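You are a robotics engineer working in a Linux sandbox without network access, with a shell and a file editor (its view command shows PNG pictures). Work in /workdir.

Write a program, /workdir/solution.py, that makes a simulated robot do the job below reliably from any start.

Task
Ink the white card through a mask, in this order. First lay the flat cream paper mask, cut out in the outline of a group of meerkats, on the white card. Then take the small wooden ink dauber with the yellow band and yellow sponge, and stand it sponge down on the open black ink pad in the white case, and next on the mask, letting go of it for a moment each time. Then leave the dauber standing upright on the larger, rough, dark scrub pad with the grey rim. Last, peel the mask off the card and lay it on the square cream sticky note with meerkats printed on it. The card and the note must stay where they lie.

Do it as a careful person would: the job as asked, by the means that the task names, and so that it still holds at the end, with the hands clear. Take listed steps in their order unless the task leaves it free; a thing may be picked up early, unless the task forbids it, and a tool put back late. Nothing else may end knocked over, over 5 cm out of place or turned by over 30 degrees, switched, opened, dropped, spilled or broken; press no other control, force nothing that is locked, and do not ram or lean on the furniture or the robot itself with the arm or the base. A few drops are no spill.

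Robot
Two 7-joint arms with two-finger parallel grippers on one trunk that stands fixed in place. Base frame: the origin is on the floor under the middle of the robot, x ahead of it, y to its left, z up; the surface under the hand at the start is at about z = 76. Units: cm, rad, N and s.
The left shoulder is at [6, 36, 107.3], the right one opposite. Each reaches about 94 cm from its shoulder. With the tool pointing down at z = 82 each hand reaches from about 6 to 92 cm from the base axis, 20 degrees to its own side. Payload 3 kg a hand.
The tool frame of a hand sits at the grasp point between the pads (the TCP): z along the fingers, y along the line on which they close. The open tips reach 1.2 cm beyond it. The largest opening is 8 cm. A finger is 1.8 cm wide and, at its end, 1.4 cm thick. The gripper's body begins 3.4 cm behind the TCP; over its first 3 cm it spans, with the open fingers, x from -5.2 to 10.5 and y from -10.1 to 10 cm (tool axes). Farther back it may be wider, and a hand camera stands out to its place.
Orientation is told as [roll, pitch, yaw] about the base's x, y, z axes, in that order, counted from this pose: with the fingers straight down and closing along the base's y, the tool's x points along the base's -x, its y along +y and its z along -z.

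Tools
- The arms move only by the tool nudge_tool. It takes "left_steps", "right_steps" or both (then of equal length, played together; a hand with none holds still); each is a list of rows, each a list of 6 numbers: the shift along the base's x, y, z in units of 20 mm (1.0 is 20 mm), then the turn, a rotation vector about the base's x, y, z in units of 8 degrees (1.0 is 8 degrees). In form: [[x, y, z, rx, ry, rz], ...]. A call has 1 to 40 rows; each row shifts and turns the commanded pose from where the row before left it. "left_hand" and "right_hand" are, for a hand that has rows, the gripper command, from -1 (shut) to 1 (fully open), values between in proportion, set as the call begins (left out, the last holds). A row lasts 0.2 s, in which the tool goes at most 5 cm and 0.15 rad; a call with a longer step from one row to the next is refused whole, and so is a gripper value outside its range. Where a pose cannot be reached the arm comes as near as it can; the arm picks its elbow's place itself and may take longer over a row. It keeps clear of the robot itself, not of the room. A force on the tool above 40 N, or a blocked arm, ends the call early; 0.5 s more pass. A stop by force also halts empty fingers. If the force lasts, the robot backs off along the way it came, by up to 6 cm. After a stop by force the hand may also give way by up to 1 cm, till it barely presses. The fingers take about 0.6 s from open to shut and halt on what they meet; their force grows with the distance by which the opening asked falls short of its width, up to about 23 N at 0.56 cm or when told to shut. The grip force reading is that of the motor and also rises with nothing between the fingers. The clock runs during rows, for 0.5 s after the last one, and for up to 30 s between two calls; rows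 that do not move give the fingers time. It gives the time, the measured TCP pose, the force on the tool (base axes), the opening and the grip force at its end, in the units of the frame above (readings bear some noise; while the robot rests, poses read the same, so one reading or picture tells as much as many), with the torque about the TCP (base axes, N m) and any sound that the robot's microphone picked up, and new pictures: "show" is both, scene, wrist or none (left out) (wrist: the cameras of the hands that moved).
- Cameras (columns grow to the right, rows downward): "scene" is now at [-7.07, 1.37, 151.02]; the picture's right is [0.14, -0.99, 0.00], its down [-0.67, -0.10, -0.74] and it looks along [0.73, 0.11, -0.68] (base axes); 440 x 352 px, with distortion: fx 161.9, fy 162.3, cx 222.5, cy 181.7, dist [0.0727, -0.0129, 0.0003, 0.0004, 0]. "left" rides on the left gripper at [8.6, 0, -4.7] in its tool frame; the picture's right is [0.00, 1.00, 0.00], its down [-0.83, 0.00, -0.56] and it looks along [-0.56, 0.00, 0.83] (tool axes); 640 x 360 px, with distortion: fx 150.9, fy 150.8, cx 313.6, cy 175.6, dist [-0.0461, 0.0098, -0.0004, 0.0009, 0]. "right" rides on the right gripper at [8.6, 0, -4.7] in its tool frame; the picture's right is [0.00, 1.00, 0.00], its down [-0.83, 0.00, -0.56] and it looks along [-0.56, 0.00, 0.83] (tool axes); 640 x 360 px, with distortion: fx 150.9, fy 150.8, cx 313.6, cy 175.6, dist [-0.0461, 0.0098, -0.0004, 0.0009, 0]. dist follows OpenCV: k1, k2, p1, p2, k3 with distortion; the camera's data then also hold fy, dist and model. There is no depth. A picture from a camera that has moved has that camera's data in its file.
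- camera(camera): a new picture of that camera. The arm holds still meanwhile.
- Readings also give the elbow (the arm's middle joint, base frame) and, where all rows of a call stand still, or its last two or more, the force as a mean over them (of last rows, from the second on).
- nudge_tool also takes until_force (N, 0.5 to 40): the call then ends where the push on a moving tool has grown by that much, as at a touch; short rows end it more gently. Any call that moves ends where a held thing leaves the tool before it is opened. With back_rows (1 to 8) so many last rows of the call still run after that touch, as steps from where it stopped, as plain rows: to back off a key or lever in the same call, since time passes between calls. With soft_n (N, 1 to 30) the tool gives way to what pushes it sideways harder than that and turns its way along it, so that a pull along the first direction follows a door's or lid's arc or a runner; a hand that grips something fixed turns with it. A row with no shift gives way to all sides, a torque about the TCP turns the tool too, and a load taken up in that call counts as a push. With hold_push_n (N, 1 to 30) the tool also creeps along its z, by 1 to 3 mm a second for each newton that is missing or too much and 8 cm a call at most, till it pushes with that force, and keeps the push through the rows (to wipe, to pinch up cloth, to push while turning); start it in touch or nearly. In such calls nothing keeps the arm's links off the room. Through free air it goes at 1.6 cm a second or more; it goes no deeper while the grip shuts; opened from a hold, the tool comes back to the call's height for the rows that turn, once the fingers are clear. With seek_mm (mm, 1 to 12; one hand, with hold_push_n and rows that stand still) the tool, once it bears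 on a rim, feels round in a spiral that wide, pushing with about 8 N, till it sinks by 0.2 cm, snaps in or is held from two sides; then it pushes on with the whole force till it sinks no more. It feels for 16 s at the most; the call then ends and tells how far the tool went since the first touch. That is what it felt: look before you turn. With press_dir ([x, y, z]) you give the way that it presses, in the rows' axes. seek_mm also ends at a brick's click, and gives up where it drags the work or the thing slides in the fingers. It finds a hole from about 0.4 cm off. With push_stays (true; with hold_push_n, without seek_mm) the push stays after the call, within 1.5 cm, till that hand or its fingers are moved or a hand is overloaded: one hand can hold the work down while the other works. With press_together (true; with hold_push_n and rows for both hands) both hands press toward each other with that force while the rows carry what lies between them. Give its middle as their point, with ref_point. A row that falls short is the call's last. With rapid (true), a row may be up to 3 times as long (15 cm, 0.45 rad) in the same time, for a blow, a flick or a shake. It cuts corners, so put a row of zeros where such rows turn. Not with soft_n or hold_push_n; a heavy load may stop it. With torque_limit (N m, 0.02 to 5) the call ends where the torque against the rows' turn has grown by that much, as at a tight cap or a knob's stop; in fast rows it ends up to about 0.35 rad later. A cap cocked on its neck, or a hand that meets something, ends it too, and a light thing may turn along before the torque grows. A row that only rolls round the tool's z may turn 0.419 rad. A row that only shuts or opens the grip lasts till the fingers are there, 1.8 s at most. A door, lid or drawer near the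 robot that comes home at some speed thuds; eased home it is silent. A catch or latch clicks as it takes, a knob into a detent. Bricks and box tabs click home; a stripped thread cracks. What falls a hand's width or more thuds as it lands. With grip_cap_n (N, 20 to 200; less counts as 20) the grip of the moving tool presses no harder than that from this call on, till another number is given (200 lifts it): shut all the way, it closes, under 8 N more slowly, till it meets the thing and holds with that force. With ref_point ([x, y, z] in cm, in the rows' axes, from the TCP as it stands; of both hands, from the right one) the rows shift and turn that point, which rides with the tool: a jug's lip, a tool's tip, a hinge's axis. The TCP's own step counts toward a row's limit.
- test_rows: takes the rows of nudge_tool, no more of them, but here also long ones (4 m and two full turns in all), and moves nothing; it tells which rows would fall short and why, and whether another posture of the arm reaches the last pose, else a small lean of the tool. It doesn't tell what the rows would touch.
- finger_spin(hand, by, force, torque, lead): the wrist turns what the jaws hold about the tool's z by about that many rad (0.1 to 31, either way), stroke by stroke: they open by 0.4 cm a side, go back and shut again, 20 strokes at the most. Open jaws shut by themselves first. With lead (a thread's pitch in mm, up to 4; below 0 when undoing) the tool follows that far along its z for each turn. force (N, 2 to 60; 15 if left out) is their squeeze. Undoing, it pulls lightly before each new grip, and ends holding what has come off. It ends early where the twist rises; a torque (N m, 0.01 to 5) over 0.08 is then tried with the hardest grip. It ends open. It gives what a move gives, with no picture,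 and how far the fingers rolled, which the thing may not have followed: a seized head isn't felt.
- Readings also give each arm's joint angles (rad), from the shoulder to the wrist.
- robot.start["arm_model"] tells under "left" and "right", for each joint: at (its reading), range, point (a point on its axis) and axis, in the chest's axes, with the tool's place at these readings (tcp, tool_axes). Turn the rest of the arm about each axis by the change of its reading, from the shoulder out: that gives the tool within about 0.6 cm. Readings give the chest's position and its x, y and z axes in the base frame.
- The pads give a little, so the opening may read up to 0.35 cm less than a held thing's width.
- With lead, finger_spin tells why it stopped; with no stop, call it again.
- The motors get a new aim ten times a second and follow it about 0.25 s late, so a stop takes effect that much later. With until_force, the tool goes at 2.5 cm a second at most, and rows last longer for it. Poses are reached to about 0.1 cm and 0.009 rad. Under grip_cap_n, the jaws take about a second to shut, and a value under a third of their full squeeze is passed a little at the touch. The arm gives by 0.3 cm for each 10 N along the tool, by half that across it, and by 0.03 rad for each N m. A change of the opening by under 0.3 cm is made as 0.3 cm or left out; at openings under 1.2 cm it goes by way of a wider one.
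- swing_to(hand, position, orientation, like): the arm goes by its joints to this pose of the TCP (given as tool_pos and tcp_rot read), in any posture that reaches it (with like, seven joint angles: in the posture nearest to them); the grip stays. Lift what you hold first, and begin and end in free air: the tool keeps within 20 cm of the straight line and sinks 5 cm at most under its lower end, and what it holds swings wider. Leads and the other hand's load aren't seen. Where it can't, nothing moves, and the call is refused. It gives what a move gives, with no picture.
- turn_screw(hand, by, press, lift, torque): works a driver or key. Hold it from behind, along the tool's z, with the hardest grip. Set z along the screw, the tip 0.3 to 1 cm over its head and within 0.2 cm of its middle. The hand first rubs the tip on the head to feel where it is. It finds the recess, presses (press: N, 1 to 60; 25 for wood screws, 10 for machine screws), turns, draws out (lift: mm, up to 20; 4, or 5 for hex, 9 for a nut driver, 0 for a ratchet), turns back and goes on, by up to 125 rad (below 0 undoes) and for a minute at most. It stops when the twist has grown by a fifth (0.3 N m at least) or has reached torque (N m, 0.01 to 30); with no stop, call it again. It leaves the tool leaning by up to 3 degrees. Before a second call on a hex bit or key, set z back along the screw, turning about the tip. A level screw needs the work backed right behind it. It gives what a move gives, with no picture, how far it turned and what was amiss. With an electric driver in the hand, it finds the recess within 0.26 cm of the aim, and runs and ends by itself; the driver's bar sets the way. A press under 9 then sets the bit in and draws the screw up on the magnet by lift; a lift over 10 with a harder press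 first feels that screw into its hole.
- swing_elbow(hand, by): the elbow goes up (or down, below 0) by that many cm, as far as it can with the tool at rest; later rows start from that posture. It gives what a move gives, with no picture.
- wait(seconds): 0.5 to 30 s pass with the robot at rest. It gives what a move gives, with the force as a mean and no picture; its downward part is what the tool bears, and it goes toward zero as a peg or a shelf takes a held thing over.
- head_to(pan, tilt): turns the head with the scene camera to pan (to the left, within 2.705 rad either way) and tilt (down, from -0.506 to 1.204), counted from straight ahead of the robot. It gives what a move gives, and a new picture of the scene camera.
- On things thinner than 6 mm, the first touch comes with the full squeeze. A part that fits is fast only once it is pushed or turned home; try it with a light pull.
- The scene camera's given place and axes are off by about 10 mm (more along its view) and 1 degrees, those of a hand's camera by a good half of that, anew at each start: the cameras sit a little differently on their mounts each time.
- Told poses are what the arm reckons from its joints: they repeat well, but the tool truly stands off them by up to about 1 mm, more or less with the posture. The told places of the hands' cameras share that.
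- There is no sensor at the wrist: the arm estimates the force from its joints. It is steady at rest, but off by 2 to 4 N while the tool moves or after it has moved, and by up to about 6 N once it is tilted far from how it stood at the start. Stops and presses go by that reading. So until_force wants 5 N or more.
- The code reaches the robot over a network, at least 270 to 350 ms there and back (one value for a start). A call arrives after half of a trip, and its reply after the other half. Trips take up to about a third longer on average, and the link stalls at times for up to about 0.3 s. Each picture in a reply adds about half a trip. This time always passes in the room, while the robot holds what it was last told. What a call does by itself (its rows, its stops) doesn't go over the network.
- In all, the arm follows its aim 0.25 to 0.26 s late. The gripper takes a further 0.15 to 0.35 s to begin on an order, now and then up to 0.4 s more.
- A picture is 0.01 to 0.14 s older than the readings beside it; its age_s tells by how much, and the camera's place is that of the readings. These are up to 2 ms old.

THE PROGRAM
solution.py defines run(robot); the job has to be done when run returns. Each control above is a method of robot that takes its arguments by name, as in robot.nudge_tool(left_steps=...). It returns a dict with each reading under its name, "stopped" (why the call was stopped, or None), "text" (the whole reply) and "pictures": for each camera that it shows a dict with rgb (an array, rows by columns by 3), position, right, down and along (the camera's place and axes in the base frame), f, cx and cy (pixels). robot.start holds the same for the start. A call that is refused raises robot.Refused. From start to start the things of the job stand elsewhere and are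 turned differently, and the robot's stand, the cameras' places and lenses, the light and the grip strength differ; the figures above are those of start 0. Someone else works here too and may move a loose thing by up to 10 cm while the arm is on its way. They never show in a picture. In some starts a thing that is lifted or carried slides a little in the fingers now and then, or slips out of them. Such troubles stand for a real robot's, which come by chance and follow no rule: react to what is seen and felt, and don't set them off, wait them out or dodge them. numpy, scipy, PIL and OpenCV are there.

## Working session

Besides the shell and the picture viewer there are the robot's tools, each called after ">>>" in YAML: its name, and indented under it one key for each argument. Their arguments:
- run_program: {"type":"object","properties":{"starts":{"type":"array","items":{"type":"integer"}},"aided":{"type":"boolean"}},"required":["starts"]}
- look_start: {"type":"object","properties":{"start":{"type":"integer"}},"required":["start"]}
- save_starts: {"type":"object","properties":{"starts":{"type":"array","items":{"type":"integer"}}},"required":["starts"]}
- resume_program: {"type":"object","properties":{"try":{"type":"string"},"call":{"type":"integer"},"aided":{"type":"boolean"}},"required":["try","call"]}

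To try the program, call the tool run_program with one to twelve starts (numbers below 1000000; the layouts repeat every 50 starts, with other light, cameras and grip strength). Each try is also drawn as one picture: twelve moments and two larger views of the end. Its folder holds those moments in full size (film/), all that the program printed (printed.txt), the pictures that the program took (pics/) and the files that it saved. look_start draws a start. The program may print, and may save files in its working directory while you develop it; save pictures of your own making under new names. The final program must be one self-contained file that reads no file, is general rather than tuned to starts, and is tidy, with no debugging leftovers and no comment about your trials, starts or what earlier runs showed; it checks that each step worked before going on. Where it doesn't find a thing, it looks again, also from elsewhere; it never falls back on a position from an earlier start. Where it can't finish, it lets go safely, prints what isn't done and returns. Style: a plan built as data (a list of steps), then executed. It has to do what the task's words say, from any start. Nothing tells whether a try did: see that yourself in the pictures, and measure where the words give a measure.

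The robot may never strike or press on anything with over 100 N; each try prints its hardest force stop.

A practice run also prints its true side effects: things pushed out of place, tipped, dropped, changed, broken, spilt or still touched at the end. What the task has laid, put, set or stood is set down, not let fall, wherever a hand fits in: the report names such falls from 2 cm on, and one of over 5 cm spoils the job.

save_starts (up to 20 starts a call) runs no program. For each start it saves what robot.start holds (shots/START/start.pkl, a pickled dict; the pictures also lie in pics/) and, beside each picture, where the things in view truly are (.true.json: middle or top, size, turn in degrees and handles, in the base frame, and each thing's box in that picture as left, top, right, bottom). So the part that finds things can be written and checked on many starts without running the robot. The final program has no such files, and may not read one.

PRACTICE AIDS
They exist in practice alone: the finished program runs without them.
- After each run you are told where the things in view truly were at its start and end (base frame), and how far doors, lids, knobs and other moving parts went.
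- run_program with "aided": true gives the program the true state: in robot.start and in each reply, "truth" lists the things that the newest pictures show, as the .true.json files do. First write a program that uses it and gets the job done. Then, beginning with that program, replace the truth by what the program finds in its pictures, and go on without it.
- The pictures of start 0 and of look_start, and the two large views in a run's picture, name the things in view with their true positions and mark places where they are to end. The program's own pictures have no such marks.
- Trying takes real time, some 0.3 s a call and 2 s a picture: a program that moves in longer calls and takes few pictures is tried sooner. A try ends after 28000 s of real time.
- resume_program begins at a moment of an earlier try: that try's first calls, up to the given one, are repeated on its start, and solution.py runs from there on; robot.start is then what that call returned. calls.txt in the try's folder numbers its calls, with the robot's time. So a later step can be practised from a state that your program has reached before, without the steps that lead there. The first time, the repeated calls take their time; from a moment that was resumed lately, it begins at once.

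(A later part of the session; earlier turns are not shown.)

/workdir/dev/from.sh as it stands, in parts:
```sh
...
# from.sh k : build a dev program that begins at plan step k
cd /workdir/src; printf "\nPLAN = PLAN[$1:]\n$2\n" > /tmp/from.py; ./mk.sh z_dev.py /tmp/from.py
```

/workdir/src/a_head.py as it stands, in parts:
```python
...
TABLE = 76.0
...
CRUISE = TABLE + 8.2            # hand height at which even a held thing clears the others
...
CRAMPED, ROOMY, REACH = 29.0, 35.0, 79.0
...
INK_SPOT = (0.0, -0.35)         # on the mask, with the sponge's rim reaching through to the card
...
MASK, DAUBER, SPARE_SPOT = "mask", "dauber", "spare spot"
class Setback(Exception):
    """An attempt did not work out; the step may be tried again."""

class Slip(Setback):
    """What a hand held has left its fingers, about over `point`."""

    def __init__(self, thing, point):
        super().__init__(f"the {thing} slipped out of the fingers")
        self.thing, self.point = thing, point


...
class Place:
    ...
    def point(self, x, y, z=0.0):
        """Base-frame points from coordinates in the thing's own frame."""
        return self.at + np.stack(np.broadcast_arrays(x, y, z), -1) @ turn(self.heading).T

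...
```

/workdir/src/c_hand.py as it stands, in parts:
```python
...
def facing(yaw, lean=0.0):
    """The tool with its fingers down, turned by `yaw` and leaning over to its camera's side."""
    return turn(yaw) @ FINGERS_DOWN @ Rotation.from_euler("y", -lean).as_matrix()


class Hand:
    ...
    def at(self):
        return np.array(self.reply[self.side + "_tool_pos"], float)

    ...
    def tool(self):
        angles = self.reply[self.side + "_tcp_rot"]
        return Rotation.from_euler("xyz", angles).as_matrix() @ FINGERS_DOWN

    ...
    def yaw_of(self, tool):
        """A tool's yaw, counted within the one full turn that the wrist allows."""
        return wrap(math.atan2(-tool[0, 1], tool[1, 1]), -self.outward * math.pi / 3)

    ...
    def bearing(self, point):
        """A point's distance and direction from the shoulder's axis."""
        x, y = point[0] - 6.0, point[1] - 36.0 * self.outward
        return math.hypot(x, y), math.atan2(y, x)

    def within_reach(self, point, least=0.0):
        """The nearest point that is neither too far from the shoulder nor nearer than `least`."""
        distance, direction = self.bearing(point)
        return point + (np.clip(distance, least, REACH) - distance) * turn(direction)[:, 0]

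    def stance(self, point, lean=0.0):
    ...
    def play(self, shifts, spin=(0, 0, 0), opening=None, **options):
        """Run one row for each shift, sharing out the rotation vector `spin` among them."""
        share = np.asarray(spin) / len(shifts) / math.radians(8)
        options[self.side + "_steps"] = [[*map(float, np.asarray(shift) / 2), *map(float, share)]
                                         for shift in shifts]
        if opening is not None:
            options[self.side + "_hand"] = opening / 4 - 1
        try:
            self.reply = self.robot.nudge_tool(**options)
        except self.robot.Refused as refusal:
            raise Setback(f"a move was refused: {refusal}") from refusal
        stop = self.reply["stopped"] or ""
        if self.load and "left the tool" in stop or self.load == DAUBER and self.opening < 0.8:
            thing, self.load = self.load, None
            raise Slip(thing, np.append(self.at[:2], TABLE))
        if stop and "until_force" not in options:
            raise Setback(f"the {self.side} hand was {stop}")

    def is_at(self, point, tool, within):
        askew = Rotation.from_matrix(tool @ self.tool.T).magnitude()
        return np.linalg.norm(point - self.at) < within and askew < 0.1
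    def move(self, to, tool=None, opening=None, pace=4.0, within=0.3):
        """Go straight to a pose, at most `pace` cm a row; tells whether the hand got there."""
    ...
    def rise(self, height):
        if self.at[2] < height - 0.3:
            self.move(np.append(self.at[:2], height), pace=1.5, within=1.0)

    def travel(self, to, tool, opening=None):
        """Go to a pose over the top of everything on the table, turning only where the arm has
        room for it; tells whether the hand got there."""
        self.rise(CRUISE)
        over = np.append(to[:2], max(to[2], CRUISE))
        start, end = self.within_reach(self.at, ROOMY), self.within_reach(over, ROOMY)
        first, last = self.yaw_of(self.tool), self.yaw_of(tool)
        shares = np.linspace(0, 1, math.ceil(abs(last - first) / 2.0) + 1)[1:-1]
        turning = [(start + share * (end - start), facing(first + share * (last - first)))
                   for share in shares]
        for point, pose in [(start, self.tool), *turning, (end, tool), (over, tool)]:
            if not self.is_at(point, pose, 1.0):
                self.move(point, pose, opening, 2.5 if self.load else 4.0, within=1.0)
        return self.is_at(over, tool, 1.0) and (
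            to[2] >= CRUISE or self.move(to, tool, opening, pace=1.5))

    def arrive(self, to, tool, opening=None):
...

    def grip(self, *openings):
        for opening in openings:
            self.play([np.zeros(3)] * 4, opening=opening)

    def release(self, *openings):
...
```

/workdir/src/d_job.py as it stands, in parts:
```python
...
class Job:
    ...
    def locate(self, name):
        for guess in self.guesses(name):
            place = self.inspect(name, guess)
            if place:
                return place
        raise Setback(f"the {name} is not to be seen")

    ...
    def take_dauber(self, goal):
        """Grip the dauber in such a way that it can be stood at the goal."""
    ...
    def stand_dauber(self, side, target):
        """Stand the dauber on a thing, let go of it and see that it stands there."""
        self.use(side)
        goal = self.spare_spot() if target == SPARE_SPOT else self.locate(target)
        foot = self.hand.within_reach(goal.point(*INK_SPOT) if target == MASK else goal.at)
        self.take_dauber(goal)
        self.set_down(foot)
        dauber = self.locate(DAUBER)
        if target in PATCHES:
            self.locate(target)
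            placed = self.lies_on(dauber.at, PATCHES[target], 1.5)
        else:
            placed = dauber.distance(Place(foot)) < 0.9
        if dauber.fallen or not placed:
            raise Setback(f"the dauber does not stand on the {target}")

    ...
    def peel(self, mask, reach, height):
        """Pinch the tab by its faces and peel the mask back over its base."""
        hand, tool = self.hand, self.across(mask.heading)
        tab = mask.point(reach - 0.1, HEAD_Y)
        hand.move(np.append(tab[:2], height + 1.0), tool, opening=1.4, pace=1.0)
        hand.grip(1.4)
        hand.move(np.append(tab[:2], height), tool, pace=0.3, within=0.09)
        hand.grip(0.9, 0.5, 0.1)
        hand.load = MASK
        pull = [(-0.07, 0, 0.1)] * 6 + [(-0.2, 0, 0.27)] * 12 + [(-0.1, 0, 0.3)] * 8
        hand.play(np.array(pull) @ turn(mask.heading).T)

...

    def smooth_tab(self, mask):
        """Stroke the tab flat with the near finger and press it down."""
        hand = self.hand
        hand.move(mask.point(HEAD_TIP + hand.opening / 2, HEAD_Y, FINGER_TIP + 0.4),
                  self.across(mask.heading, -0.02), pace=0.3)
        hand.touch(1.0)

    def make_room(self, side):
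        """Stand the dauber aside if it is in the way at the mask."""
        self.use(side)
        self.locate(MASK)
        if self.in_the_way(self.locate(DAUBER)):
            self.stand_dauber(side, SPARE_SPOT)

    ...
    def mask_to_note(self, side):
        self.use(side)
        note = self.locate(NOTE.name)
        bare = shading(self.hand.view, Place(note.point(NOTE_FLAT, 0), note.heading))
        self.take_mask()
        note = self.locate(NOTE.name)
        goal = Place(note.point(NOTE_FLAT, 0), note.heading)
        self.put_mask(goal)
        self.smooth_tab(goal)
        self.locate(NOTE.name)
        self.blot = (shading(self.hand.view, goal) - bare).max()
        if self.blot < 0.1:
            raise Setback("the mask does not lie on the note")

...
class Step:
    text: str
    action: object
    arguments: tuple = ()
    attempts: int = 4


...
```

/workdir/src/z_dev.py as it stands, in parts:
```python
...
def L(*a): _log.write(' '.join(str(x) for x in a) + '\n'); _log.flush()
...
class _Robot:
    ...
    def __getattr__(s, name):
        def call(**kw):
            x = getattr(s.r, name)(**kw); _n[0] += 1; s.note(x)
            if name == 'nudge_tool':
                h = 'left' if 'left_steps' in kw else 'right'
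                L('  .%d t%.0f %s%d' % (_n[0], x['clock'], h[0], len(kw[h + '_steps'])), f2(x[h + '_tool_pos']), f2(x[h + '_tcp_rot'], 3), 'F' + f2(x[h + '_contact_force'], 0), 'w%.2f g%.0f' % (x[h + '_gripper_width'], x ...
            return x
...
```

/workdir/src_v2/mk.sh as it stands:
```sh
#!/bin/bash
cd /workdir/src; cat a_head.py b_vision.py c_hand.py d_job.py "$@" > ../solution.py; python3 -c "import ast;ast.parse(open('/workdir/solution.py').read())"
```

```bash
cd /workdir; cp -r src src_v3; cd src; python3 - <<'E'
import re
def sub(f,a,b):
    s=open(f).read(); assert s.count(a)==1,(f,a,s.count(a)); open(f,'w').write(s.replace(a,b))
sub('c_hand.py','''        distance, direction = self.bearing(point)
        return facing(direction if distance < ROOMY else -self.yaw, lean) if lean else facing(self.yaw)
''','''        if not lean:
            return facing(self.yaw)
        distance, direction = self.bearing(point)
        return facing(direction if distance < ROOMY else -self.yaw, lean)

    def command(self, control, **options):
        """Call a control that moves this arm, and heed a slip or a stop that was not asked for."""
        try:
            self.reply = control(**options)
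        except self.robot.Refused as refusal:
            raise Refusal(f"a move was refused: {refusal}") from refusal
        stop = self.reply["stopped"] or ""
        if self.load and "left the tool" in stop or self.load == DAUBER and self.opening < 0.8:
            thing, self.load = self.load, None
            raise Slip(thing, np.append(self.at[:2], TABLE))
        if stop and "until_force" not in options:
            raise Setback(f"the {self.side} hand was {stop}")
''')
sub('c_hand.py','''        try:
            self.reply = self.robot.nudge_tool(**options)
        except self.robot.Refused as refusal:
            raise Setback(f"a move was refused: {refusal}") from refusal
        stop = self.reply["stopped"] or ""
        if self.load and "left the tool" in stop or self.load == DAUBER and self.opening < 0.8:
            thing, self.load = self.load, None
            raise Slip(thing, np.append(self.at[:2], TABLE))
        if stop and "until_force" not in options:
            raise Setback(f"the {self.side} hand was {stop}")

    def is_at''','''        self.command(self.robot.nudge_tool, **options)

    def is_at''')
sub('c_hand.py','''    def travel(self, to, tool, opening=None):''','''    def untwist(self):
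        """Bring the elbow back over the arm if work near the shoulder has swung it aside."""
        if abs(self.reply[self.side + "_joint angles"][2]) < 0.7:
            return
        self.rise(CRUISE + 7)
        shoulder = -self.outward * self.bearing(self.at)[1]
        wrist = shoulder + self.outward * self.yaw_of(self.tool)
        with contextlib.suppress(Refusal):
            self.command(self.robot.swing_to, hand=self.side, position=self.at.tolist(),
                         orientation=self.reply[self.side + "_tcp_rot"],
                         like=[shoulder, 0.0, 0.0, 2.4, 0.0, 0.8, wrist])

    def travel(self, to, tool, opening=None):''')
sub('c_hand.py','''        for point, pose in [(start, self.tool), *turning, (end, tool), (over, tool)]:
            if not self.is_at(point, pose, 1.0):
                self.move(point, pose, opening, 2.5 if self.load else 4.0, within=1.0)
''','''        for point, pose in [(start, self.tool), *turning, (end, tool), (over, tool)]:
            if not self.is_at(point, pose, 1.0):
                self.move(point, pose, opening, 2.5 if self.load else 4.0, within=1.0)
            if point is start:
                self.untwist()
''')
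sub('c_hand.py','''    def grip(self, *openings):
        for opening in openings:
            self.play([np.zeros(3)] * 4, opening=opening)
''','''    def grip(self, *openings, force=200):
        for opening in openings:
            self.play([np.zeros(3)] * 4, opening=opening, grip_cap_n=force)

    def pinch(self):
        """Shut the fingers gently on paper, and anew if that leaves no gap between them."""
        for _ in range(3):
            self.grip(0.5, 0.0, 0.0, force=20)
            if self.opening > 0.02:
                return
''')
sub('a_head.py','''class Slip(Setback):''','''class Refusal(Setback):
    """The robot would not make a move."""


class Slip(Setback):''')
sub('d_job.py','''        hand.grip(0.9, 0.5, 0.1)
''','''        hand.grip(0.9)
        hand.pinch()
''')
s=open('d_job.py').read()
a=s.index('    def smooth_tab'); b=s.index('    def make_room')
open('d_job.py','w').write(s[:a]+s[b:])
sub('d_job.py','''        self.smooth_tab(goal)
''','')
sub('d_job.py','''        foot = self.hand.within_reach(goal.point(*INK_SPOT) if target == MASK else goal.at)
        self.take_dauber(goal)
''','''        self.take_dauber(goal)
        if target != SPARE_SPOT:
            goal = self.locate(target)
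        foot = self.hand.within_reach(goal.point(*INK_SPOT) if target == MASK else goal.at)
''')
sub('d_job.py','attempts: int = 4','attempts: int = 6')
sub('z_dev.py','''            if name == 'nudge_tool':
                h = 'left' if 'left_steps' in kw else 'right'
                L('  .%d t%.0f %s%d' % (_n[0], x['clock'], h[0], len(kw[h + '_steps'])),''','''            if name in ('nudge_tool', 'swing_to'):
                h = kw.get('hand') or ('left' if 'left_steps' in kw else 'right')
                L('  .%d t%.0f %s%s' % (_n[0], x['clock'], h[0], len(kw[h + '_steps']) if name == 'nudge_tool' else 'SWING'),''')
E
./mk.sh z_dev.py; cat > /workdir/dev/sm.sh <<'E'
#!/bin/bash
# sm.sh RUN : short summary of every start of a run
cd /workdir
for d in runs/$1_*; do echo "## $d $(grep -c '^  \.' $d/log.txt) calls; none-looks $(grep -c 'spot.* none' $d/log.txt); tabs $(grep -c '^#.* tab ' $d/log.txt); swings $(grep -c SWING $d/log.txt); took $(grep -o 'took.* w[0-9.]*' $d/log.txt | grep -o 'w.*' | tr '\n' ' '); $(grep -o 'blot.*' $d/log.txt | tail -1)"; grep -E '^!!' $d/log.txt | cut -c1-${2:-150}; grep -E 'STOP|SOUND' $d/log.txt | grep -v 'force on the tool.*changed' | grep -v 'left the tool'| cut -c1-240; done
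E
```

```text
(no output)
```

>>> run_program:
  starts: [67,52,82,87]
  aided: true

```text
start 67: the program ran to its end; ended at 478 s after 237 calls; force stops 0; side effects: none; picture: runs/052_start67/film.png
truly, at the start (base frame, cm): flat meerkat mask middle [41.4, 5.0, 76.0], its own corners [[40.0, 8.4, 76.0], [40.0, 1.6, 76.0], [43.9, 3.8, 76.0], [44.1, 4.9, 76.0]], 100% lying open; white stamped card middle [55.9, 10.5, 76.3], its own corners [[50.8, 16.9, 76.3], [50.8, 4.2, 76.3], [61.0, 4.2, 76.3], [61.0, 16.9, 76.3]], 100% lying open; yellow ink dauber middle [29.0, -28.8, 78.5], turned 145.0 degrees; black ink pad middle [69.3, -11.2, 77.7], turned -84.0 degrees; stamp scrub pad middle [33.2, 36.9, 76.7], turned -49.0 degrees; stamped sticky note middle [53.8, -4.3, 76.5], its own corners [[50.0, -0.5, 76.3], [50.0, -8.1, 76.3], [57.6, -8.1, 76.8], [57.5, -0.5, 76.8]], 100% lying open; lid of the red ink pad middle [64.7, -40.0, 77.7], turned to -0.0 degrees (shut 0.0, open 170.0); red ink pad middle [65.0, -40.0, 76.7], turned -90.0 degrees; ink pad lid middle [69.3, -11.2, 76.7], turned -84.0 degrees; meerkat stamp middle [69.1, 14.4, 78.3], turned -87.0 degrees; cream card middle [51.5, -41.0, 76.0], its own corners [[47.5, -36.0, 76.0], [48.1, -46.4, 76.0], [55.5, -46.1, 76.0], [54.9, -35.6, 76.0]], 100% lying open; large acrylic block middle [69.8, 13.9, 77.1], turned -86.0 degrees; wooden sun stamp middle [82.5, -37.0, 77.2], turned -86.0 degrees; blue cap middle [71.0, 48.0, 77.6], turned -90.0 degrees; blue ink cube middle [71.0, 48.0, 76.8], turned -90.0 degrees; small acrylic block middle [87.0, 25.0, 76.8], turned -95.0 degrees
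truly, at the end (base frame, cm): flat meerkat mask middle [53.4, -4.4, 76.5], its own corners [[52.0, -1.1, 76.3], [52.3, -7.8, 76.3], [54.7, -5.5, 77.7], [54.7, -4.4, 77.6]], 100% lying open; white stamped card middle [56.4, 10.6, 76.3], its own corners [[51.3, 17.0, 76.3], [51.2, 4.3, 76.3], [61.4, 4.2, 76.3], [61.5, 16.9, 76.3]], 100% lying open; yellow ink dauber middle [33.1, 37.0, 79.9], turned -34.0 degrees; black ink pad middle [69.3, -11.2, 77.7], turned -84.0 degrees; stamp scrub pad middle [33.2, 36.9, 76.7], turned -49.0 degrees; stamped sticky note middle [53.8, -4.3, 76.5], its own corners [[50.0, -0.5, 76.3], [50.1, -8.1, 76.3], [57.6, -8.1, 76.8], [57.5, -0.5, 76.8]], 100% lying open; cream card middle [51.5, -41.0, 76.0], its own corners [[47.5, -36.0, 76.0], [48.1, -46.4, 76.0], [55.5, -46.1, 76.0], [54.9, -35.6, 76.0]], 100% lying open; blue card middle [51.0, -55.0, 76.0], its own corners [[47.7, -49.5, 76.0], [46.9, -60.0, 76.0], [54.3, -60.5, 76.0], [55.0, -50.0, 76.0]], 100% lying open; lid of the red ink pad middle [64.7, -40.0, 77.7], turned to -0.0 degrees (shut 0.0, open 170.0); red ink pad middle [65.0, -40.0, 76.7], turned -90.0 degrees; lid of the blue ink pad middle [64.7, -55.0, 77.7], turned to -0.0 degrees (shut 0.0, open 170.0); blue ink pad middle [65.0, -55.0, 76.7], turned -90.0 degrees; blue cap middle [71.0, 48.0, 77.6], turned -90.0 degrees; blue ink cube middle [71.0, 48.0, 76.8], turned -90.0 degrees; red cap middle [69.0, 55.0, 77.6], turned -90.0 degrees; red ink cube middle [69.0, 55.0, 76.8], turned -90.0 degrees
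truly, parts that move: lid of the red ink pad turns from 0 (shut) to 170 (open) degrees: -0 at the start, -0 to -0 on the way, -0 at the end; lid of the blue ink pad turns from 0 (shut) to 170 (open) degrees: -0 at the start, -0 to -0 on the way, -0 at the end
stand the dauber on the mask: the dauber slipped out of the fingers

start 52: the program ran to its end; ended at 425 s after 210 calls; force stops 0; side effects: none; picture: runs/052_start52/film.png
truly, at the start (base frame, cm): flat meerkat mask middle [56.4, -5.0, 76.0], its own corners [[55.0, -1.6, 76.0], [55.0, -8.4, 76.0], [58.9, -6.2, 76.0], [59.1, -5.1, 76.0]], 100% lying open; white stamped card middle [70.9, 0.6, 76.3], its own corners [[65.8, 6.9, 76.3], [65.8, -5.8, 76.3], [76.0, -5.8, 76.3], [76.0, 6.9, 76.3]], 100% lying open; yellow ink dauber middle [59.1, -16.9, 78.5], turned -63.0 degrees; black ink pad middle [84.3, -21.2, 77.7], turned -84.0 degrees; stamp scrub pad middle [44.5, 29.2, 76.7], turned 24.0 degrees; stamped sticky note middle [68.8, -14.3, 76.5], its own corners [[65.0, -10.5, 76.3], [65.0, -18.1, 76.3], [72.6, -18.0, 76.8], [72.5, -10.4, 76.8]], 100% lying open; meerkat stamp middle [84.1, 4.4, 78.3], turned -87.0 degrees; large acrylic block middle [84.8, 3.9, 77.1], turned -86.0 degrees; blue cap middle [86.0, 38.0, 77.6], turned -90.0 degrees; grid paper pad middle [76.7, -7.1, 76.1], turned -90.0 degrees; blue ink cube middle [86.0, 38.0, 76.8], turned -90.0 degrees; red cap middle [84.0, 45.0, 77.6], turned -90.0 degrees; red ink cube middle [84.0, 45.0, 76.8], turned -90.0 degrees; small acrylic block middle [102.0, 15.0, 76.8], turned -95.0 degrees
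truly, at the end (base frame, cm): flat meerkat mask middle [68.4, -14.4, 76.5], its own corners [[67.2, -11.0, 76.3], [67.2, -17.7, 76.3], [69.5, -15.5, 77.6], [69.5, -14.4, 77.6]], 100% lying open; white stamped card middle [71.7, 0.7, 76.3], its own corners [[66.6, 7.1, 76.3], [66.6, -5.6, 76.3], [76.7, -5.7, 76.3], [76.8, 7.0, 76.3]], 100% lying open; yellow ink dauber middle [44.5, 29.4, 79.9], turned -63.0 degrees; black ink pad middle [84.3, -21.1, 77.7], turned -84.0 degrees; stamp scrub pad middle [44.5, 29.2, 76.7], turned 24.0 degrees; stamped sticky note middle [68.8, -14.3, 76.5], its own corners [[65.0, -10.5, 76.3], [65.1, -18.1, 76.3], [72.6, -18.0, 76.8], [72.5, -10.4, 76.8]], 100% lying open; cream card middle [66.5, -51.0, 76.0], its own corners [[62.5, -46.0, 76.0], [63.1, -56.4, 76.0], [70.5, -56.0, 76.0], [69.9, -45.6, 76.0]], 100% lying open; disc magnet middle [66.3, 58.6, 77.4], turned -90.0 degrees; disc magnet middle [69.0, 58.6, 77.4], turned -90.0 degrees; blue card middle [66.0, -65.0, 76.0], its own corners [[62.7, -59.5, 76.0], [61.9, -70.0, 76.0], [69.3, -70.5, 76.0], [70.1, -60.0, 76.0]], 100% lying open
truly, parts that move: lid of the red ink pad turns from 0 (shut) to 170 (open) degrees: -0 at the start, -0 to -0 on the way, -0 at the end

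start 82: the program ran to its end; ended at 445 s after 216 calls; force stops 0; side effects: none; picture: runs/052_start82/film.png
truly, at the start (base frame, cm): flat meerkat mask middle [41.4, -5.0, 76.0], its own corners [[40.0, -1.6, 76.0], [40.0, -8.4, 76.0], [43.9, -6.2, 76.0], [44.1, -5.1, 76.0]], 100% lying open; white stamped card middle [55.9, 0.5, 76.3], its own corners [[50.8, 6.9, 76.3], [50.8, -5.8, 76.3], [61.0, -5.8, 76.3], [61.0, 6.9, 76.3]], 100% lying open; yellow ink dauber middle [22.7, -33.1, 78.5], turned -174.0 degrees; black ink pad middle [69.3, -21.2, 77.7], turned -84.0 degrees; stamp scrub pad middle [27.0, 18.6, 76.7], turned 50.0 degrees; stamped sticky note middle [53.8, -14.3, 76.5], its own corners [[50.0, -10.5, 76.3], [50.0, -18.1, 76.3], [57.6, -18.1, 76.8], [57.5, -10.5, 76.8]], 100% lying open; lid of the red ink pad middle [64.7, -50.0, 77.7], turned to -0.0 degrees (shut 0.0, open 170.0); red ink pad middle [65.0, -50.0, 76.7], turned -90.0 degrees; cream card middle [51.5, -51.0, 76.0], its own corners [[47.5, -46.0, 76.0], [48.1, -56.4, 76.0], [55.5, -56.1, 76.0], [54.9, -45.6, 76.0]], 100% lying open; meerkat stamp middle [69.1, 4.4, 78.3], turned -87.0 degrees; ink pad lid middle [69.3, -21.2, 76.7], turned -84.0 degrees; large acrylic block middle [69.8, 3.9, 77.1], turned -86.0 degrees; wooden sun stamp middle [82.5, -47.0, 77.2], turned -86.0 degrees; lid of the blue ink pad middle [64.7, -65.0, 77.7], turned to -0.0 degrees (shut 0.0, open 170.0); blue ink pad middle [65.0, -65.0, 76.7], turned -90.0 degrees; blue card middle [51.0, -65.0, 76.0], its own corners [[47.7, -59.5, 76.0], [46.9, -70.0, 76.0], [54.3, -70.5, 76.0], [55.0, -60.0, 76.0]], 100% lying open
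truly, at the end (base frame, cm): flat meerkat mask middle [53.1, -14.4, 76.5], its own corners [[51.8, -10.9, 76.3], [51.8, -17.7, 76.3], [54.4, -15.5, 77.6], [54.4, -14.4, 77.5]], 100% lying open; white stamped card middle [56.2, 0.5, 76.3], its own corners [[51.0, 6.8, 76.3], [51.3, -5.9, 76.3], [61.5, -5.7, 76.3], [61.2, 7.0, 76.3]], 100% lying open; yellow ink dauber middle [27.1, 18.4, 79.9], turned -43.0 degrees; black ink pad middle [69.3, -21.1, 77.7], turned -84.0 degrees; stamp scrub pad middle [27.0, 18.6, 76.7], turned 50.0 degrees; stamped sticky note middle [53.8, -14.3, 76.5], its own corners [[50.0, -10.5, 76.3], [50.0, -18.1, 76.3], [57.6, -18.1, 76.8], [57.5, -10.5, 76.8]], 100% lying open; cream card middle [51.5, -51.0, 76.0], its own corners [[47.5, -46.0, 76.0], [48.1, -56.4, 76.0], [55.5, -56.1, 76.0], [54.9, -45.6, 76.0]], 100% lying open; lid of the red ink pad middle [64.7, -50.0, 77.7], turned to -0.0 degrees (shut 0.0, open 170.0); red ink pad middle [65.0, -50.0, 76.7], turned -90.0 degrees; red cap middle [69.0, 45.0, 77.6], turned -90.0 degrees; red ink cube middle [69.0, 45.0, 76.8], turned -90.0 degrees; blue cap middle [71.0, 38.0, 77.6], turned -90.0 degrees; blue card middle [51.0, -65.0, 76.0], its own corners [[47.7, -59.5, 76.0], [46.9, -70.0, 76.0], [54.3, -70.5, 76.0], [55.0, -60.0, 76.0]], 100% lying open; blue ink cube middle [71.0, 38.0, 76.8], turned -90.0 degrees; ink pad lid middle [69.3, -21.2, 76.7], turned -84.0 degrees; stamping press middle [60.5, 65.0, 77.3], turned -90.0 degrees
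truly, parts that move: lid of the red ink pad turns from 0 (shut) to 170 (open) degrees: -0 at the start, -0 to -0 on the way, -0 at the end; lid of the blue ink pad turns from 0 (shut) to 170 (open) degrees: -0 at the start, -0 to -0 on the way, -0 at the end; lid of the stamping press turns from 0 (shut) to 112 (open) degrees: 112 at the start, 112 to 112 on the way, 112 at the end

start 87: the program ran to its end; ended at 426 s after 204 calls; force stops 0; side effects: none; picture: runs/052_start87/film.png
truly, at the start (base frame, cm): flat meerkat mask middle [41.4, 5.0, 76.0], its own corners [[40.0, 8.4, 76.0], [40.0, 1.6, 76.0], [43.9, 3.8, 76.0], [44.1, 4.9, 76.0]], 100% lying open; white stamped card middle [55.9, 10.5, 76.3], its own corners [[50.8, 16.9, 76.3], [50.8, 4.2, 76.3], [61.0, 4.2, 76.3], [61.0, 16.9, 76.3]], 100% lying open; yellow ink dauber middle [23.5, -17.4, 78.5], turned -165.0 degrees; black ink pad middle [69.3, -11.2, 77.7], turned -84.0 degrees; stamp scrub pad middle [44.4, 37.8, 76.7], turned -165.0 degrees; stamped sticky note middle [53.8, -4.3, 76.5], its own corners [[50.0, -0.5, 76.3], [50.0, -8.1, 76.3], [57.6, -8.1, 76.8], [57.5, -0.5, 76.8]], 100% lying open; lid of the red ink pad middle [64.7, -40.0, 77.7], turned to -0.0 degrees (shut 0.0, open 170.0); red ink pad middle [65.0, -40.0, 76.7], turned -90.0 degrees; ink pad lid middle [69.3, -11.2, 76.7], turned -84.0 degrees; cream card middle [51.5, -41.0, 76.0], its own corners [[47.5, -36.0, 76.0], [48.1, -46.4, 76.0], [55.5, -46.1, 76.0], [54.9, -35.6, 76.0]], 100% lying open; wooden sun stamp middle [82.5, -37.0, 77.2], turned -86.0 degrees; birthday cling stamp middle [87.5, -18.0, 76.2], turned -88.0 degrees; wooden tree stamp middle [82.5, -44.8, 77.2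], turned -96.0 degrees; grid paper pad middle [61.7, 2.9, 76.1], turned -90.0 degrees; lid of the blue ink pad middle [64.7, -55.0, 77.7], turned to -0.0 degrees (shut 0.0, open 170.0); meerkat stamp middle [69.1, 14.4, 78.3], turned -87.0 degrees
truly, at the end (base frame, cm): flat meerkat mask middle [53.4, -4.6, 76.5], its own corners [[52.0, -1.2, 76.3], [52.1, -8.0, 76.3], [54.6, -5.8, 77.5], [54.6, -4.7, 77.5]], 100% lying open; white stamped card middle [56.1, 10.5, 76.3], its own corners [[50.9, 16.8, 76.3], [51.1, 4.1, 76.3], [61.2, 4.3, 76.3], [61.1, 17.0, 76.3]], 100% lying open; yellow ink dauber middle [44.1, 37.6, 79.9], turned 61.0 degrees; black ink pad middle [69.3, -11.2, 77.7], turned -84.0 degrees; stamp scrub pad middle [44.4, 37.8, 76.7], turned -165.0 degrees; stamped sticky note middle [53.8, -4.3, 76.3], its own corners [[50.0, -0.5, 76.3], [50.1, -8.1, 76.3], [57.6, -8.1, 76.3], [57.5, -0.5, 76.3]], 100% lying open; cream card middle [51.5, -41.0, 76.0], its own corners [[47.5, -36.0, 76.0], [48.1, -46.4, 76.0], [55.5, -46.1, 76.0], [54.9, -35.6, 76.0]], 100% lying open; blue card middle [51.0, -55.0, 76.0], its own corners [[47.7, -49.5, 76.0], [46.9, -60.0, 76.0], [54.3, -60.5, 76.0], [55.0, -50.0, 76.0]], 100% lying open; lid of the red ink pad middle [64.7, -40.0, 77.7], turned to -0.0 degrees (shut 0.0, open 170.0); red ink pad middle [65.0, -40.0, 76.7], turned -90.0 degrees; lid of the blue ink pad middle [64.7, -55.0, 77.7], turned to -0.0 degrees (shut 0.0, open 170.0); blue ink pad middle [65.0, -55.0, 76.7], turned -90.0 degrees; blue cap middle [71.0, 48.0, 77.6], turned -90.0 degrees; blue ink cube middle [71.0, 48.0, 76.8], turned -90.0 degrees; red cap middle [69.0, 55.0, 77.6], turned -90.0 degrees; red ink cube middle [69.0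, 55.0, 76.8], turned -90.0 degrees
truly, parts that move: lid of the red ink pad turns from 0 (shut) to 170 (open) degrees: -0 at the start, -0 to -0 on the way, -0 at the end; lid of the blue ink pad turns from 0 (shut) to 170 (open) degrees: -0 at the start, -0 to -0 on the way, -0 at the end
```

```bash
cd /workdir; dev/sm.sh 052; for s in 52 67; do grep -E '^(==|    T|#.*(took|hover|tab))' runs/052_start$s/log.txt | cut -c1-250; done
```

```text
## runs/052_start52 210 calls; none-looks 2; tabs 1; swings 0; took w0.07 w0.13 ; blot 0.70
## runs/052_start67 237 calls; none-looks 5; tabs 1; swings 6; took w0.10 w0.11 ; blot 0.62
!! stand the dauber on the mask: the dauber slipped out of the fingers
## runs/052_start82 216 calls; none-looks 3; tabs 1; swings 4; took w0.10 w0.13 ; blot 0.71
## runs/052_start87 204 calls; none-looks 5; tabs 1; swings 3; took w0.10 w0.14 ; blot 0.72
== 0 make room round the mask
    T[56.4,-5.0,76.0][55.0,-1.6,76.0,55.0,-8.4,76.0,58.9,-6.2,76.0,59.1,-5.1,76.0]76.0 T[70.9,0.6,76.3][65.8,6.9,76.3,65.8,-5.8,76 T[49.9,-21.8,78.5] tilt 0 blot -1.00
== 35 lay the mask on the card
#46 hover [56.30,-5.00,76.00] 0.4 s0.97 reach 2.86 T[56.4,-5.0,76.0][55.0,-1.6,76.0,55.0,-8.4,76.0,58.9,-6.2,76.0,59.1,-5.1,76.0]76.0
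#50 tab 0.12 77.23
#52 hover [56.23,-5.00,76.00] -0.1 s0.97 reach 2.08 T[56.3,-5.0,76.0][55.0,-1.6,76.0,54.9,-8.4,76.0,58.3,-6.2,76.2,58.3,-5.1,76.2]76.3
#61 took [54.48,-5.51,83.61] w0.07 T[53.5,-5.0,81.0][52.4,-1.6,80.3,52.4,-8.4,80.1,54.5,-6.2,82.6,54.5,-5.1,82.5]82.6
    T[70.4,-0.6,76.4][69.1,2.8,76.4,69.0,-4.0,76.4,72.1,-1.8,77.1,72.1,-0.7,77.1]77.2 T[70.9,0.6,76.3][65.9,7.0,76.3,65.8,-5.7,76 T[49.9,-21.8,78.5] tilt 0 blot -1.00
== 74 stand the dauber on the ink pad
    T[70.4,-0.6,76.4][69.1,2.8,76.4,69.0,-4.0,76.4,72.1,-1.8,77.1,72.1,-0.7,77.1]77.2 T[70.9,0.6,76.3][65.9,7.0,76.3,65.8,-5.7,76 T[83.6,-21.5,81.1] tilt 0 blot -1.00
== 99 stand the dauber on the mask
    T[71.1,-0.6,76.4][69.8,2.9,76.4,69.7,-3.9,76.4,72.7,-1.8,77.1,72.7,-0.7,77.1]77.2 T[71.6,0.7,76.3][66.5,7.1,76.3,66.5,-5.6,76 T[70.3,-0.9,78.9] tilt 0 blot -1.00
== 120 leave the dauber on the scrub pad
    T[71.1,-0.6,76.4][69.8,2.9,76.4,69.7,-3.9,76.4,72.7,-1.8,77.1,72.7,-0.7,77.1]77.2 T[71.6,0.7,76.3][66.5,7.1,76.3,66.5,-5.6,76 T[44.5,29.4,79.9] tilt 0 blot -1.00
== 165 lay the mask on the sticky note
#185 hover [71.03,-0.48,76.33] -0.7 s0.92 reach 1.70 T[71.1,-0.6,76.4][69.8,2.9,76.4,69.7,-3.9,76.4,72.7,-1.8,77.1,72.7,-0.7,77.1]77.2
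#197 took [68.18,-8.42,84.86] w0.13 T[67.4,-8.0,82.6][66.3,-4.5,82.0,66.4,-11.3,81.7,68.2,-9.2,84.2,68.2,-8.1,84.2]84.2
    T[68.4,-14.4,76.5][67.2,-11.0,76.3,67.2,-17.7,76.3,69.5,-15.5,77.6,69.5,-14.4,77.6]77.6 T[71.7,0.7,76.3][66.6,7.1,76.3,66.6,-5.6,76 T[44.5,29.4,79.9] tilt 0 blot 0.70
== 0 make room round the mask
    T[41.4,5.0,76.0][40.0,8.4,76.0,40.0,1.6,76.0,43.9,3.8,76.0,44.1,4.9,76.0]76.0 T[55.9,10.5,76.3][50.8,16.9,76.3,50.8,4.2,7 T[29.0,-28.8,78.5] tilt 0 blot -1.00
== 21 lay the mask on the card
#39 hover [41.27,4.96,76.00] 0.2 s0.96 reach 2.80 T[41.4,5.0,76.0][40.0,8.4,76.0,40.0,1.6,76.0,43.9,3.8,76.0,44.1,4.9,76.0]76.0
#43 tab 0.12 77.2
#45 hover [41.28,4.94,76.00] 0.1 s0.96 reach 2.04 T[41.4,5.0,76.0][40.0,8.4,76.0,40.0,1.6,76.0,43.4,3.8,76.4,43.5,4.9,76.4]76.4
#54 took [39.64,4.37,83.60] w0.10 T[38.7,4.9,80.9][37.5,8.3,80.1,37.6,1.6,80.1,39.7,3.8,82.7,39.7,4.9,82.7]82.7
    T[55.5,9.4,76.4][54.2,12.8,76.4,54.2,6.1,76.4,57.3,8.2,77.1,57.3,9.3,77.1]77.1 T[56.1,10.6,76.3][51.0,16.9,76.3,51.0,4.2,7 T[29.0,-28.8,78.5] tilt 0 blot -1.00
== 67 stand the dauber on the ink pad
    T[55.5,9.4,76.4][54.2,12.8,76.4,54.2,6.1,76.4,57.3,8.2,77.1,57.3,9.3,77.1]77.1 T[56.1,10.6,76.3][51.0,16.9,76.3,51.0,4.2,7 T[69.6,-11.3,81.1] tilt 0 blot -1.00
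== 102 stand the dauber on the mask
    T[55.8,9.5,76.4][54.5,12.9,76.4,54.4,6.1,76.4,57.5,8.2,77.1,57.5,9.3,77.1]77.1 T[56.3,10.6,76.3][51.3,17.0,76.3,51.2,4.3,7 T[55.4,9.2,78.9] tilt 0 blot -1.00
== 136 leave the dauber on the scrub pad
    T[55.8,9.4,76.4][54.5,12.9,76.4,54.4,6.1,76.4,57.5,8.2,77.1,57.5,9.3,77.1]77.1 T[56.3,10.6,76.3][51.3,17.0,76.3,51.2,4.3,7 T[33.1,37.0,79.9] tilt 0 blot -1.00
== 191 lay the mask on the sticky note
#212 hover [55.72,9.46,76.33] -0.5 s0.93 reach 1.80 T[55.8,9.4,76.4][54.5,12.9,76.4,54.4,6.1,76.4,57.5,8.2,77.1,57.5,9.3,77.1]77.1
#224 took [52.95,1.90,84.90] w0.11 T[52.2,2.4,82.5][51.0,5.8,81.8,51.4,-1.0,81.5,53.0,1.2,84.2,53.0,2.3,84.2]84.2
    T[53.4,-4.4,76.5][52.0,-1.1,76.3,52.3,-7.8,76.3,54.7,-5.5,77.7,54.7,-4.4,77.6]77.7 T[56.4,10.6,76.3][51.3,17.0,76.3,51.2,4.3,7 T[33.1,37.0,79.9] tilt 0 blot 0.62
```

View /workdir/runs/052_start52/film.png

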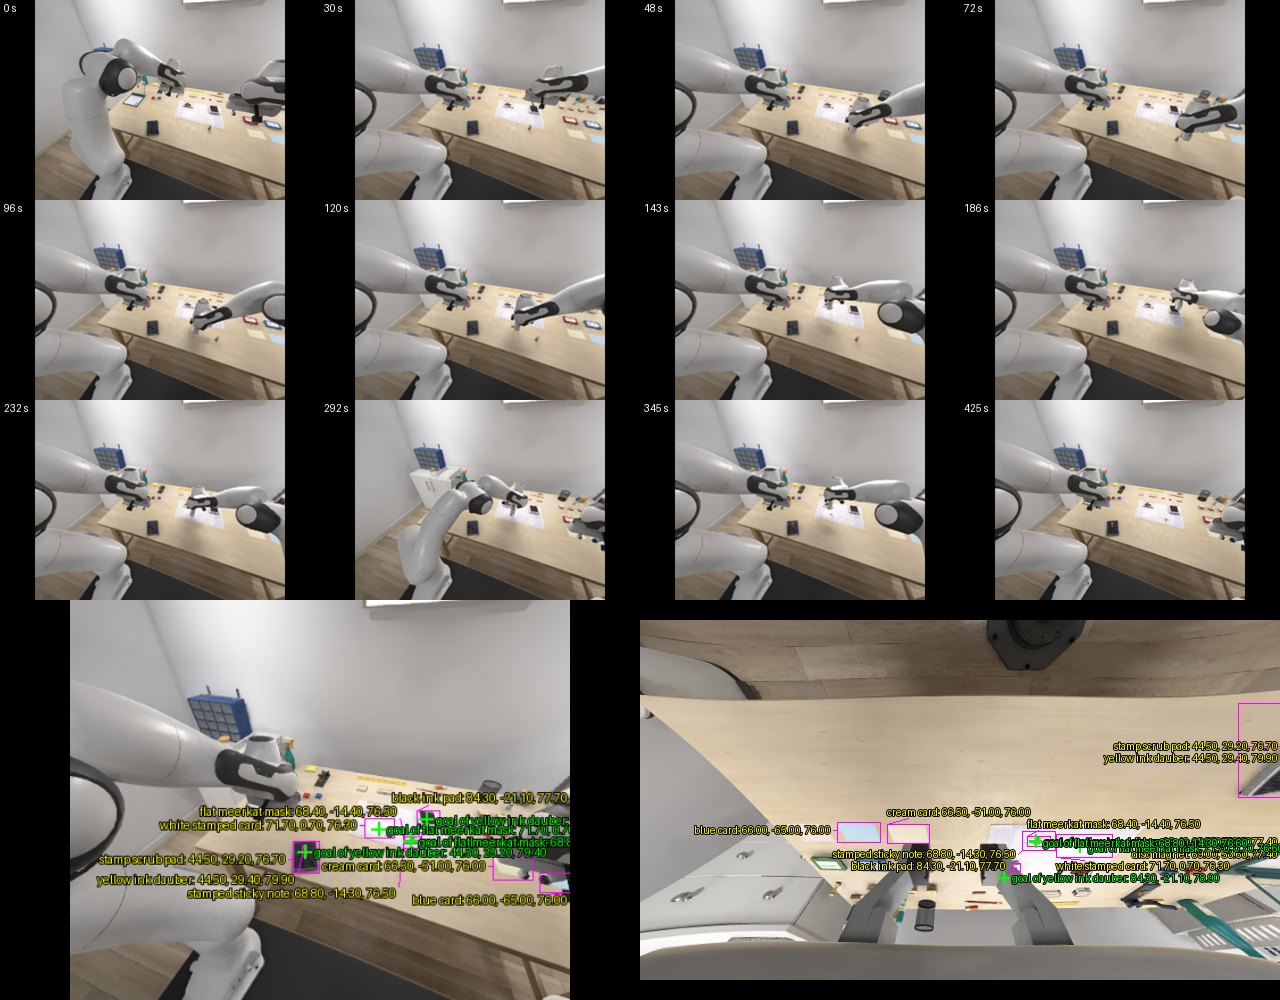

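```bash
cd /workdir; sed -n '/== 99 /,/== 120/p' runs/052_start52/log.txt | cut -c1-175; sed -n '/== 102 /,/== 136/p' runs/052_start67/log.txt | cut -c1-175 | tail -32
```

```text
== 99 stand the dauber on the mask
  .100 t199 r7 [70.49,2.22,87.88] [-0.002,0.002,1.567] F[-1,-2,3] w4.97 g0 q[0.3,0.9,0.4,1.3,-0.3,1.0,-0.9] e[33,-25,121]  
  .101 t200 r1 [70.38,2.28,87.86] [0.000,0.000,1.569] F[-1,-2,1] w4.97 g0 q[0.3,0.9,0.4,1.3,-0.3,1.0,-0.9] e[33,-25,121]  
#101 spot mask [70.41,-0.71,76.33] -0.5 s0.94 T[70.4,-0.6,76.4][
  .102 t204 r7 [83.55,-21.71,87.12] [0.002,-0.002,1.569] F[-1,-1,2] w4.97 g0 q[0.0,1.1,0.3,0.9,-0.3,1.2,-1.3] e[38,-33,115]  
  .103 t205 r1 [83.55,-21.67,87.09] [0.000,0.000,1.569] F[-0,-2,0] w4.97 g0 q[0.0,1.1,0.3,0.9,-0.3,1.2,-1.3] e[37,-33,115]  
#103 spot dauber [83.60,-21.65,78.60] 0.0 s0.92 T[83.6,-21.5,81.1] tilt 0
  .104 t206 r2 [83.61,-21.62,85.57] [0.000,0.000,1.569] F[-2,-0,4] w4.97 g0 q[0.0,1.1,0.3,0.9,-0.3,1.2,-1.3] e[38,-33,114]  
  .105 t208 r4 [83.61,-21.63,85.58] [0.000,0.000,1.569] F[-2,-0,4] w4.97 g0 q[0.0,1.1,0.3,0.9,-0.3,1.2,-1.3] e[38,-33,114]  
  .106 t210 r4 [83.68,-21.60,82.57] [0.000,0.000,1.578] F[-1,-2,4] w4.97 g0 q[0.0,1.2,0.3,0.9,-0.3,1.1,-1.3] e[38,-32,113]  
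  .107 t212 r4 [83.67,-21.61,82.56] [0.000,0.000,1.578] F[-1,-2,3] w2.57 g0 q[0.0,1.2,0.3,0.9,-0.3,1.1,-1.3] e[38,-32,113]  
  .108 t214 r4 [83.67,-21.61,82.56] [0.000,0.000,1.578] F[-1,-2,3] w1.78 g38 q[0.0,1.2,0.3,0.9,-0.3,1.1,-1.3] e[38,-32,113]  
#108 gripped w1.78
  .109 t215 r2 [83.65,-21.64,84.26] [0.000,0.000,1.578] F[-0,-2,0] w1.78 g38 q[0.0,1.1,0.3,0.9,-0.3,1.1,-1.3] e[38,-32,114]  
  .110 t218 r12 [70.43,2.18,87.84] [-0.002,0.002,1.567] F[-2,-3,3] w1.78 g38 q[0.3,0.9,0.3,1.3,-0.3,1.0,-0.9] e[33,-25,121]  
  .111 t219 r1 [70.41,2.21,87.85] [-0.002,0.000,1.567] F[-2,-2,2] w1.78 g38 q[0.3,0.9,0.3,1.3,-0.3,1.0,-0.9] e[33,-25,121]  
#111 spot mask [70.40,-0.69,76.33] -0.5 s0.94 T[70.4,-0.6,76.4][
  .112 t222 r2 [70.44,-1.06,84.23] [-0.004,-0.002,1.567] F[-1,-2,2] w1.78 g38 q[0.3,0.9,0.3,1.4,-0.3,0.9,-0.9] e[34,-26,122]  
  .113 t223 r2 [70.40,-1.00,81.91] [0.005,0.003,1.574] F[0,-1,3] w1.78 g38 q[0.2,0.9,0.3,1.4,-0.3,0.9,-0.9] e[34,-26,120]  
  .114 t227 r22 [70.41,-0.97,80.32] [0.007,0.004,1.574] F[-2,-2,4] w1.78 g38 q[0.3,1.0,0.3,1.3,-0.3,0.9,-0.9] e[35,-26,119] STOP stopped in row 18 (right hand): the force on t
  .115 t228 r2 [70.43,-0.98,80.44] [0.005,0.004,1.574] F[-1,-1,4] w1.78 g38 q[0.2,1.0,0.3,1.4,-0.3,0.9,-0.9] e[35,-26,119]  
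  .116 t230 r4 [70.43,-0.99,80.42] [0.007,0.004,1.574] F[-1,-2,3] w2.58 g0 q[0.2,1.0,0.3,1.3,-0.3,0.9,-0.9] e[35,-26,119]  
  .117 t232 r4 [70.43,-0.99,80.42] [0.007,0.004,1.574] F[-1,-2,3] w4.98 g0 q[0.2,1.0,0.3,1.3,-0.3,0.9,-0.9] e[35,-26,119]  
  .118 t234 r3 [70.41,-0.99,83.35] [0.007,0.002,1.574] F[1,-2,1] w4.98 g0 q[0.2,0.9,0.3,1.4,-0.3,0.9,-0.9] e[34,-26,121]  
  .119 t235 r2 [70.38,-1.01,84.87] [0.007,0.004,1.574] F[-2,1,-1] w4.98 g0 q[0.2,0.9,0.4,1.4,-0.3,1.0,-0.9] e[34,-26,122]  
  .120 t236 r1 [70.39,-1.00,84.86] [0.007,0.004,1.574] F[-2,1,-1] w4.98 g0 q[0.2,0.9,0.4,1.4,-0.3,1.0,-0.9] e[34,-26,121]  
#120 spot dauber [70.35,-0.89,76.33] 0.0 s0.94 T[70.3,-0.9,78.9] tilt 0
    T[71.1,-0.6,76.4][69.8,2.9,76.4,69.7,-3.9,76.4,72.7,-1.8,77.1,72.7,-0.7,77.1]77.2 T[71.6,0.7,76.3][66.5,7.1,76.3,66.5,-5.6,76 T[70.3,-0.9,78.9] tilt 0 blot -1.00
== 120 leave the dauber on the scrub pad
!! stand the dauber on the mask: the dauber slipped out of the fingers
  .114 t229 r2 [55.48,12.37,87.82] [-0.002,0.002,1.571] F[1,-1,-0] w0.00 g34 q[0.7,0.7,0.1,1.6,-0.1,0.9,-0.7] e[26,-19,127]  
  .115 t230 r1 [55.45,12.39,87.82] [0.000,0.000,1.573] F[1,-2,-1] w0.00 g33 q[0.7,0.7,0.1,1.6,-0.1,0.9,-0.7] e[26,-19,127]  
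#115 spot mask [55.50,9.45,76.33] -0.4 s0.93 T[55.5,9.4,76.4][5
  .116 t233 r2 [58.06,8.29,84.54] [0.000,-0.002,1.573] F[-0,2,0] w0.00 g34 q[0.6,0.7,0.1,1.7,-0.1,0.8,-0.8] e[27,-20,126]  
  .117 t234 r1 [58.09,8.21,84.54] [0.000,0.000,1.573] F[0,1,-1] w0.00 g33 q[0.6,0.7,0.1,1.7,-0.1,0.8,-0.8] e[27,-20,126]  
#117 spot dauber [60.02,5.00,76.33] 0.0 s0.89 T[60.1,5.1,78.9] tilt 0
  .118 t235 r2 [60.11,4.97,84.82] [0.000,-0.002,1.566] F[1,0,-0] w0.00 g33 q[0.6,0.7,0.1,1.7,-0.1,0.8,-0.9] e[28,-22,127]  
  .119 t236 r1 [60.08,5.01,84.81] [0.000,0.000,1.566] F[0,1,-0] w0.00 g34 q[0.6,0.7,0.1,1.7,-0.1,0.8,-0.9] e[28,-21,127]  
#119 spot dauber [60.05,5.05,76.33] 0.0 s0.89 T[60.1,5.1,78.9] tilt 0
  .120 t238 r2 [59.96,5.07,83.37] [0.000,0.002,1.574] F[0,-1,2] w4.96 g0 q[0.6,0.7,0.1,1.7,-0.1,0.8,-0.9] e[28,-21,126]  
  .121 t240 r4 [59.97,5.07,83.37] [0.000,0.000,1.574] F[0,-1,2] w4.96 g0 q[0.6,0.7,0.1,1.7,-0.1,0.8,-0.9] e[28,-21,126]  
  .122 t241 r5 [60.11,5.04,80.24] [0.000,0.002,1.566] F[0,-1,-0] w4.96 g0 q[0.6,0.8,0.1,1.7,-0.1,0.7,-0.9] e[29,-21,124]  
  .123 t243 r4 [60.11,5.03,80.24] [0.000,0.002,1.566] F[0,-0,-0] w2.56 g0 q[0.6,0.8,0.1,1.7,-0.1,0.7,-0.9] e[29,-21,125]  
  .124 t245 r4 [60.11,5.03,80.24] [0.000,0.002,1.566] F[0,-1,-0] w1.81 g43 q[0.6,0.8,0.1,1.7,-0.1,0.7,-0.9] e[29,-21,125]  
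#124 gripped w1.81
  .125 t247 r3 [60.06,5.03,84.24] [0.000,0.000,1.566] F[1,-1,-1] w1.81 g43 q[0.6,0.7,0.1,1.7,-0.1,0.8,-0.9] e[28,-21,126]  
  .126 t248 r4 [55.54,12.47,87.88] [0.002,0.000,1.572] F[2,-1,-1] w1.81 g43 q[0.7,0.7,0.1,1.6,-0.1,0.9,-0.7] e[26,-19,127]  
  .127 t249 r1 [55.53,12.46,87.85] [0.002,-0.002,1.574] F[2,-1,-1] w1.81 g44 q[0.7,0.7,0.1,1.6,-0.1,0.9,-0.7] e[26,-19,127]  
#127 spot mask [55.45,9.47,76.33] -0.2 s0.93 T[55.5,9.4,76.4][5
  .128 t252 r2 [55.46,9.10,84.27] [0.002,-0.004,1.574] F[0,1,-1] w1.81 g43 q[0.6,0.7,0.1,1.7,-0.1,0.8,-0.8] e[26,-20,127]  
  .129 t253 r2 [55.43,9.09,81.88] [-0.002,0.007,1.566] F[1,-0,-1] w1.81 g43 q[0.6,0.7,0.1,1.7,-0.1,0.7,-0.7] e[27,-19,126]  
  .130 t257 r22 [55.46,9.14,80.31] [0.000,0.007,1.566] F[0,-1,1] w1.81 g43 q[0.7,0.7,0.1,1.7,-0.1,0.7,-0.8] e[27,-19,125] STOP stopped in row 15 (right hand): the force on the
  .131 t258 r2 [55.46,9.13,80.41] [0.000,0.007,1.566] F[1,-1,-1] w1.81 g43 q[0.7,0.7,0.1,1.7,-0.1,0.7,-0.8] e[27,-19,125]  
  .132 t260 r4 [55.46,9.14,80.41] [0.000,0.007,1.566] F[1,-1,-1] w2.60 g0 q[0.7,0.7,0.1,1.7,-0.1,0.7,-0.8] e[27,-19,125]  
  .133 t262 r4 [55.46,9.14,80.41] [0.000,0.007,1.566] F[1,-1,-1] w5.00 g0 q[0.7,0.7,0.1,1.7,-0.1,0.7,-0.8] e[27,-19,125]  
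  .134 t263 r3 [55.49,9.12,83.37] [0.000,0.007,1.566] F[-0,-1,-1] w5.00 g0 q[0.6,0.7,0.1,1.7,-0.1,0.8,-0.8] e[26,-20,127]  
  .135 t264 r2 [55.47,9.10,84.83] [0.000,0.007,1.566] F[2,-1,-2] w5.00 g0 q[0.6,0.7,0.1,1.7,-0.1,0.8,-0.8] e[26,-20,128]  
  .136 t265 r1 [55.47,9.09,84.82] [0.000,0.007,1.566] F[1,-1,-2] w5.00 g0 q[0.6,0.7,0.1,1.7,-0.1,0.8,-0.8] e[26,-20,128]  
#136 spot dauber [55.36,9.13,76.33] 0.0 s0.91 T[55.4,9.2,78.9] tilt 0
    T[55.8,9.5,76.4][54.5,12.9,76.4,54.4,6.1,76.4,57.5,8.2,77.1,57.5,9.3,77.1]77.1 T[56.3,10.6,76.3][51.3,17.0,76.3,51.2,4.3,7 T[55.4,9.2,78.9] tilt 0 blot -1.00
== 136 leave the dauber on the scrub pad
```

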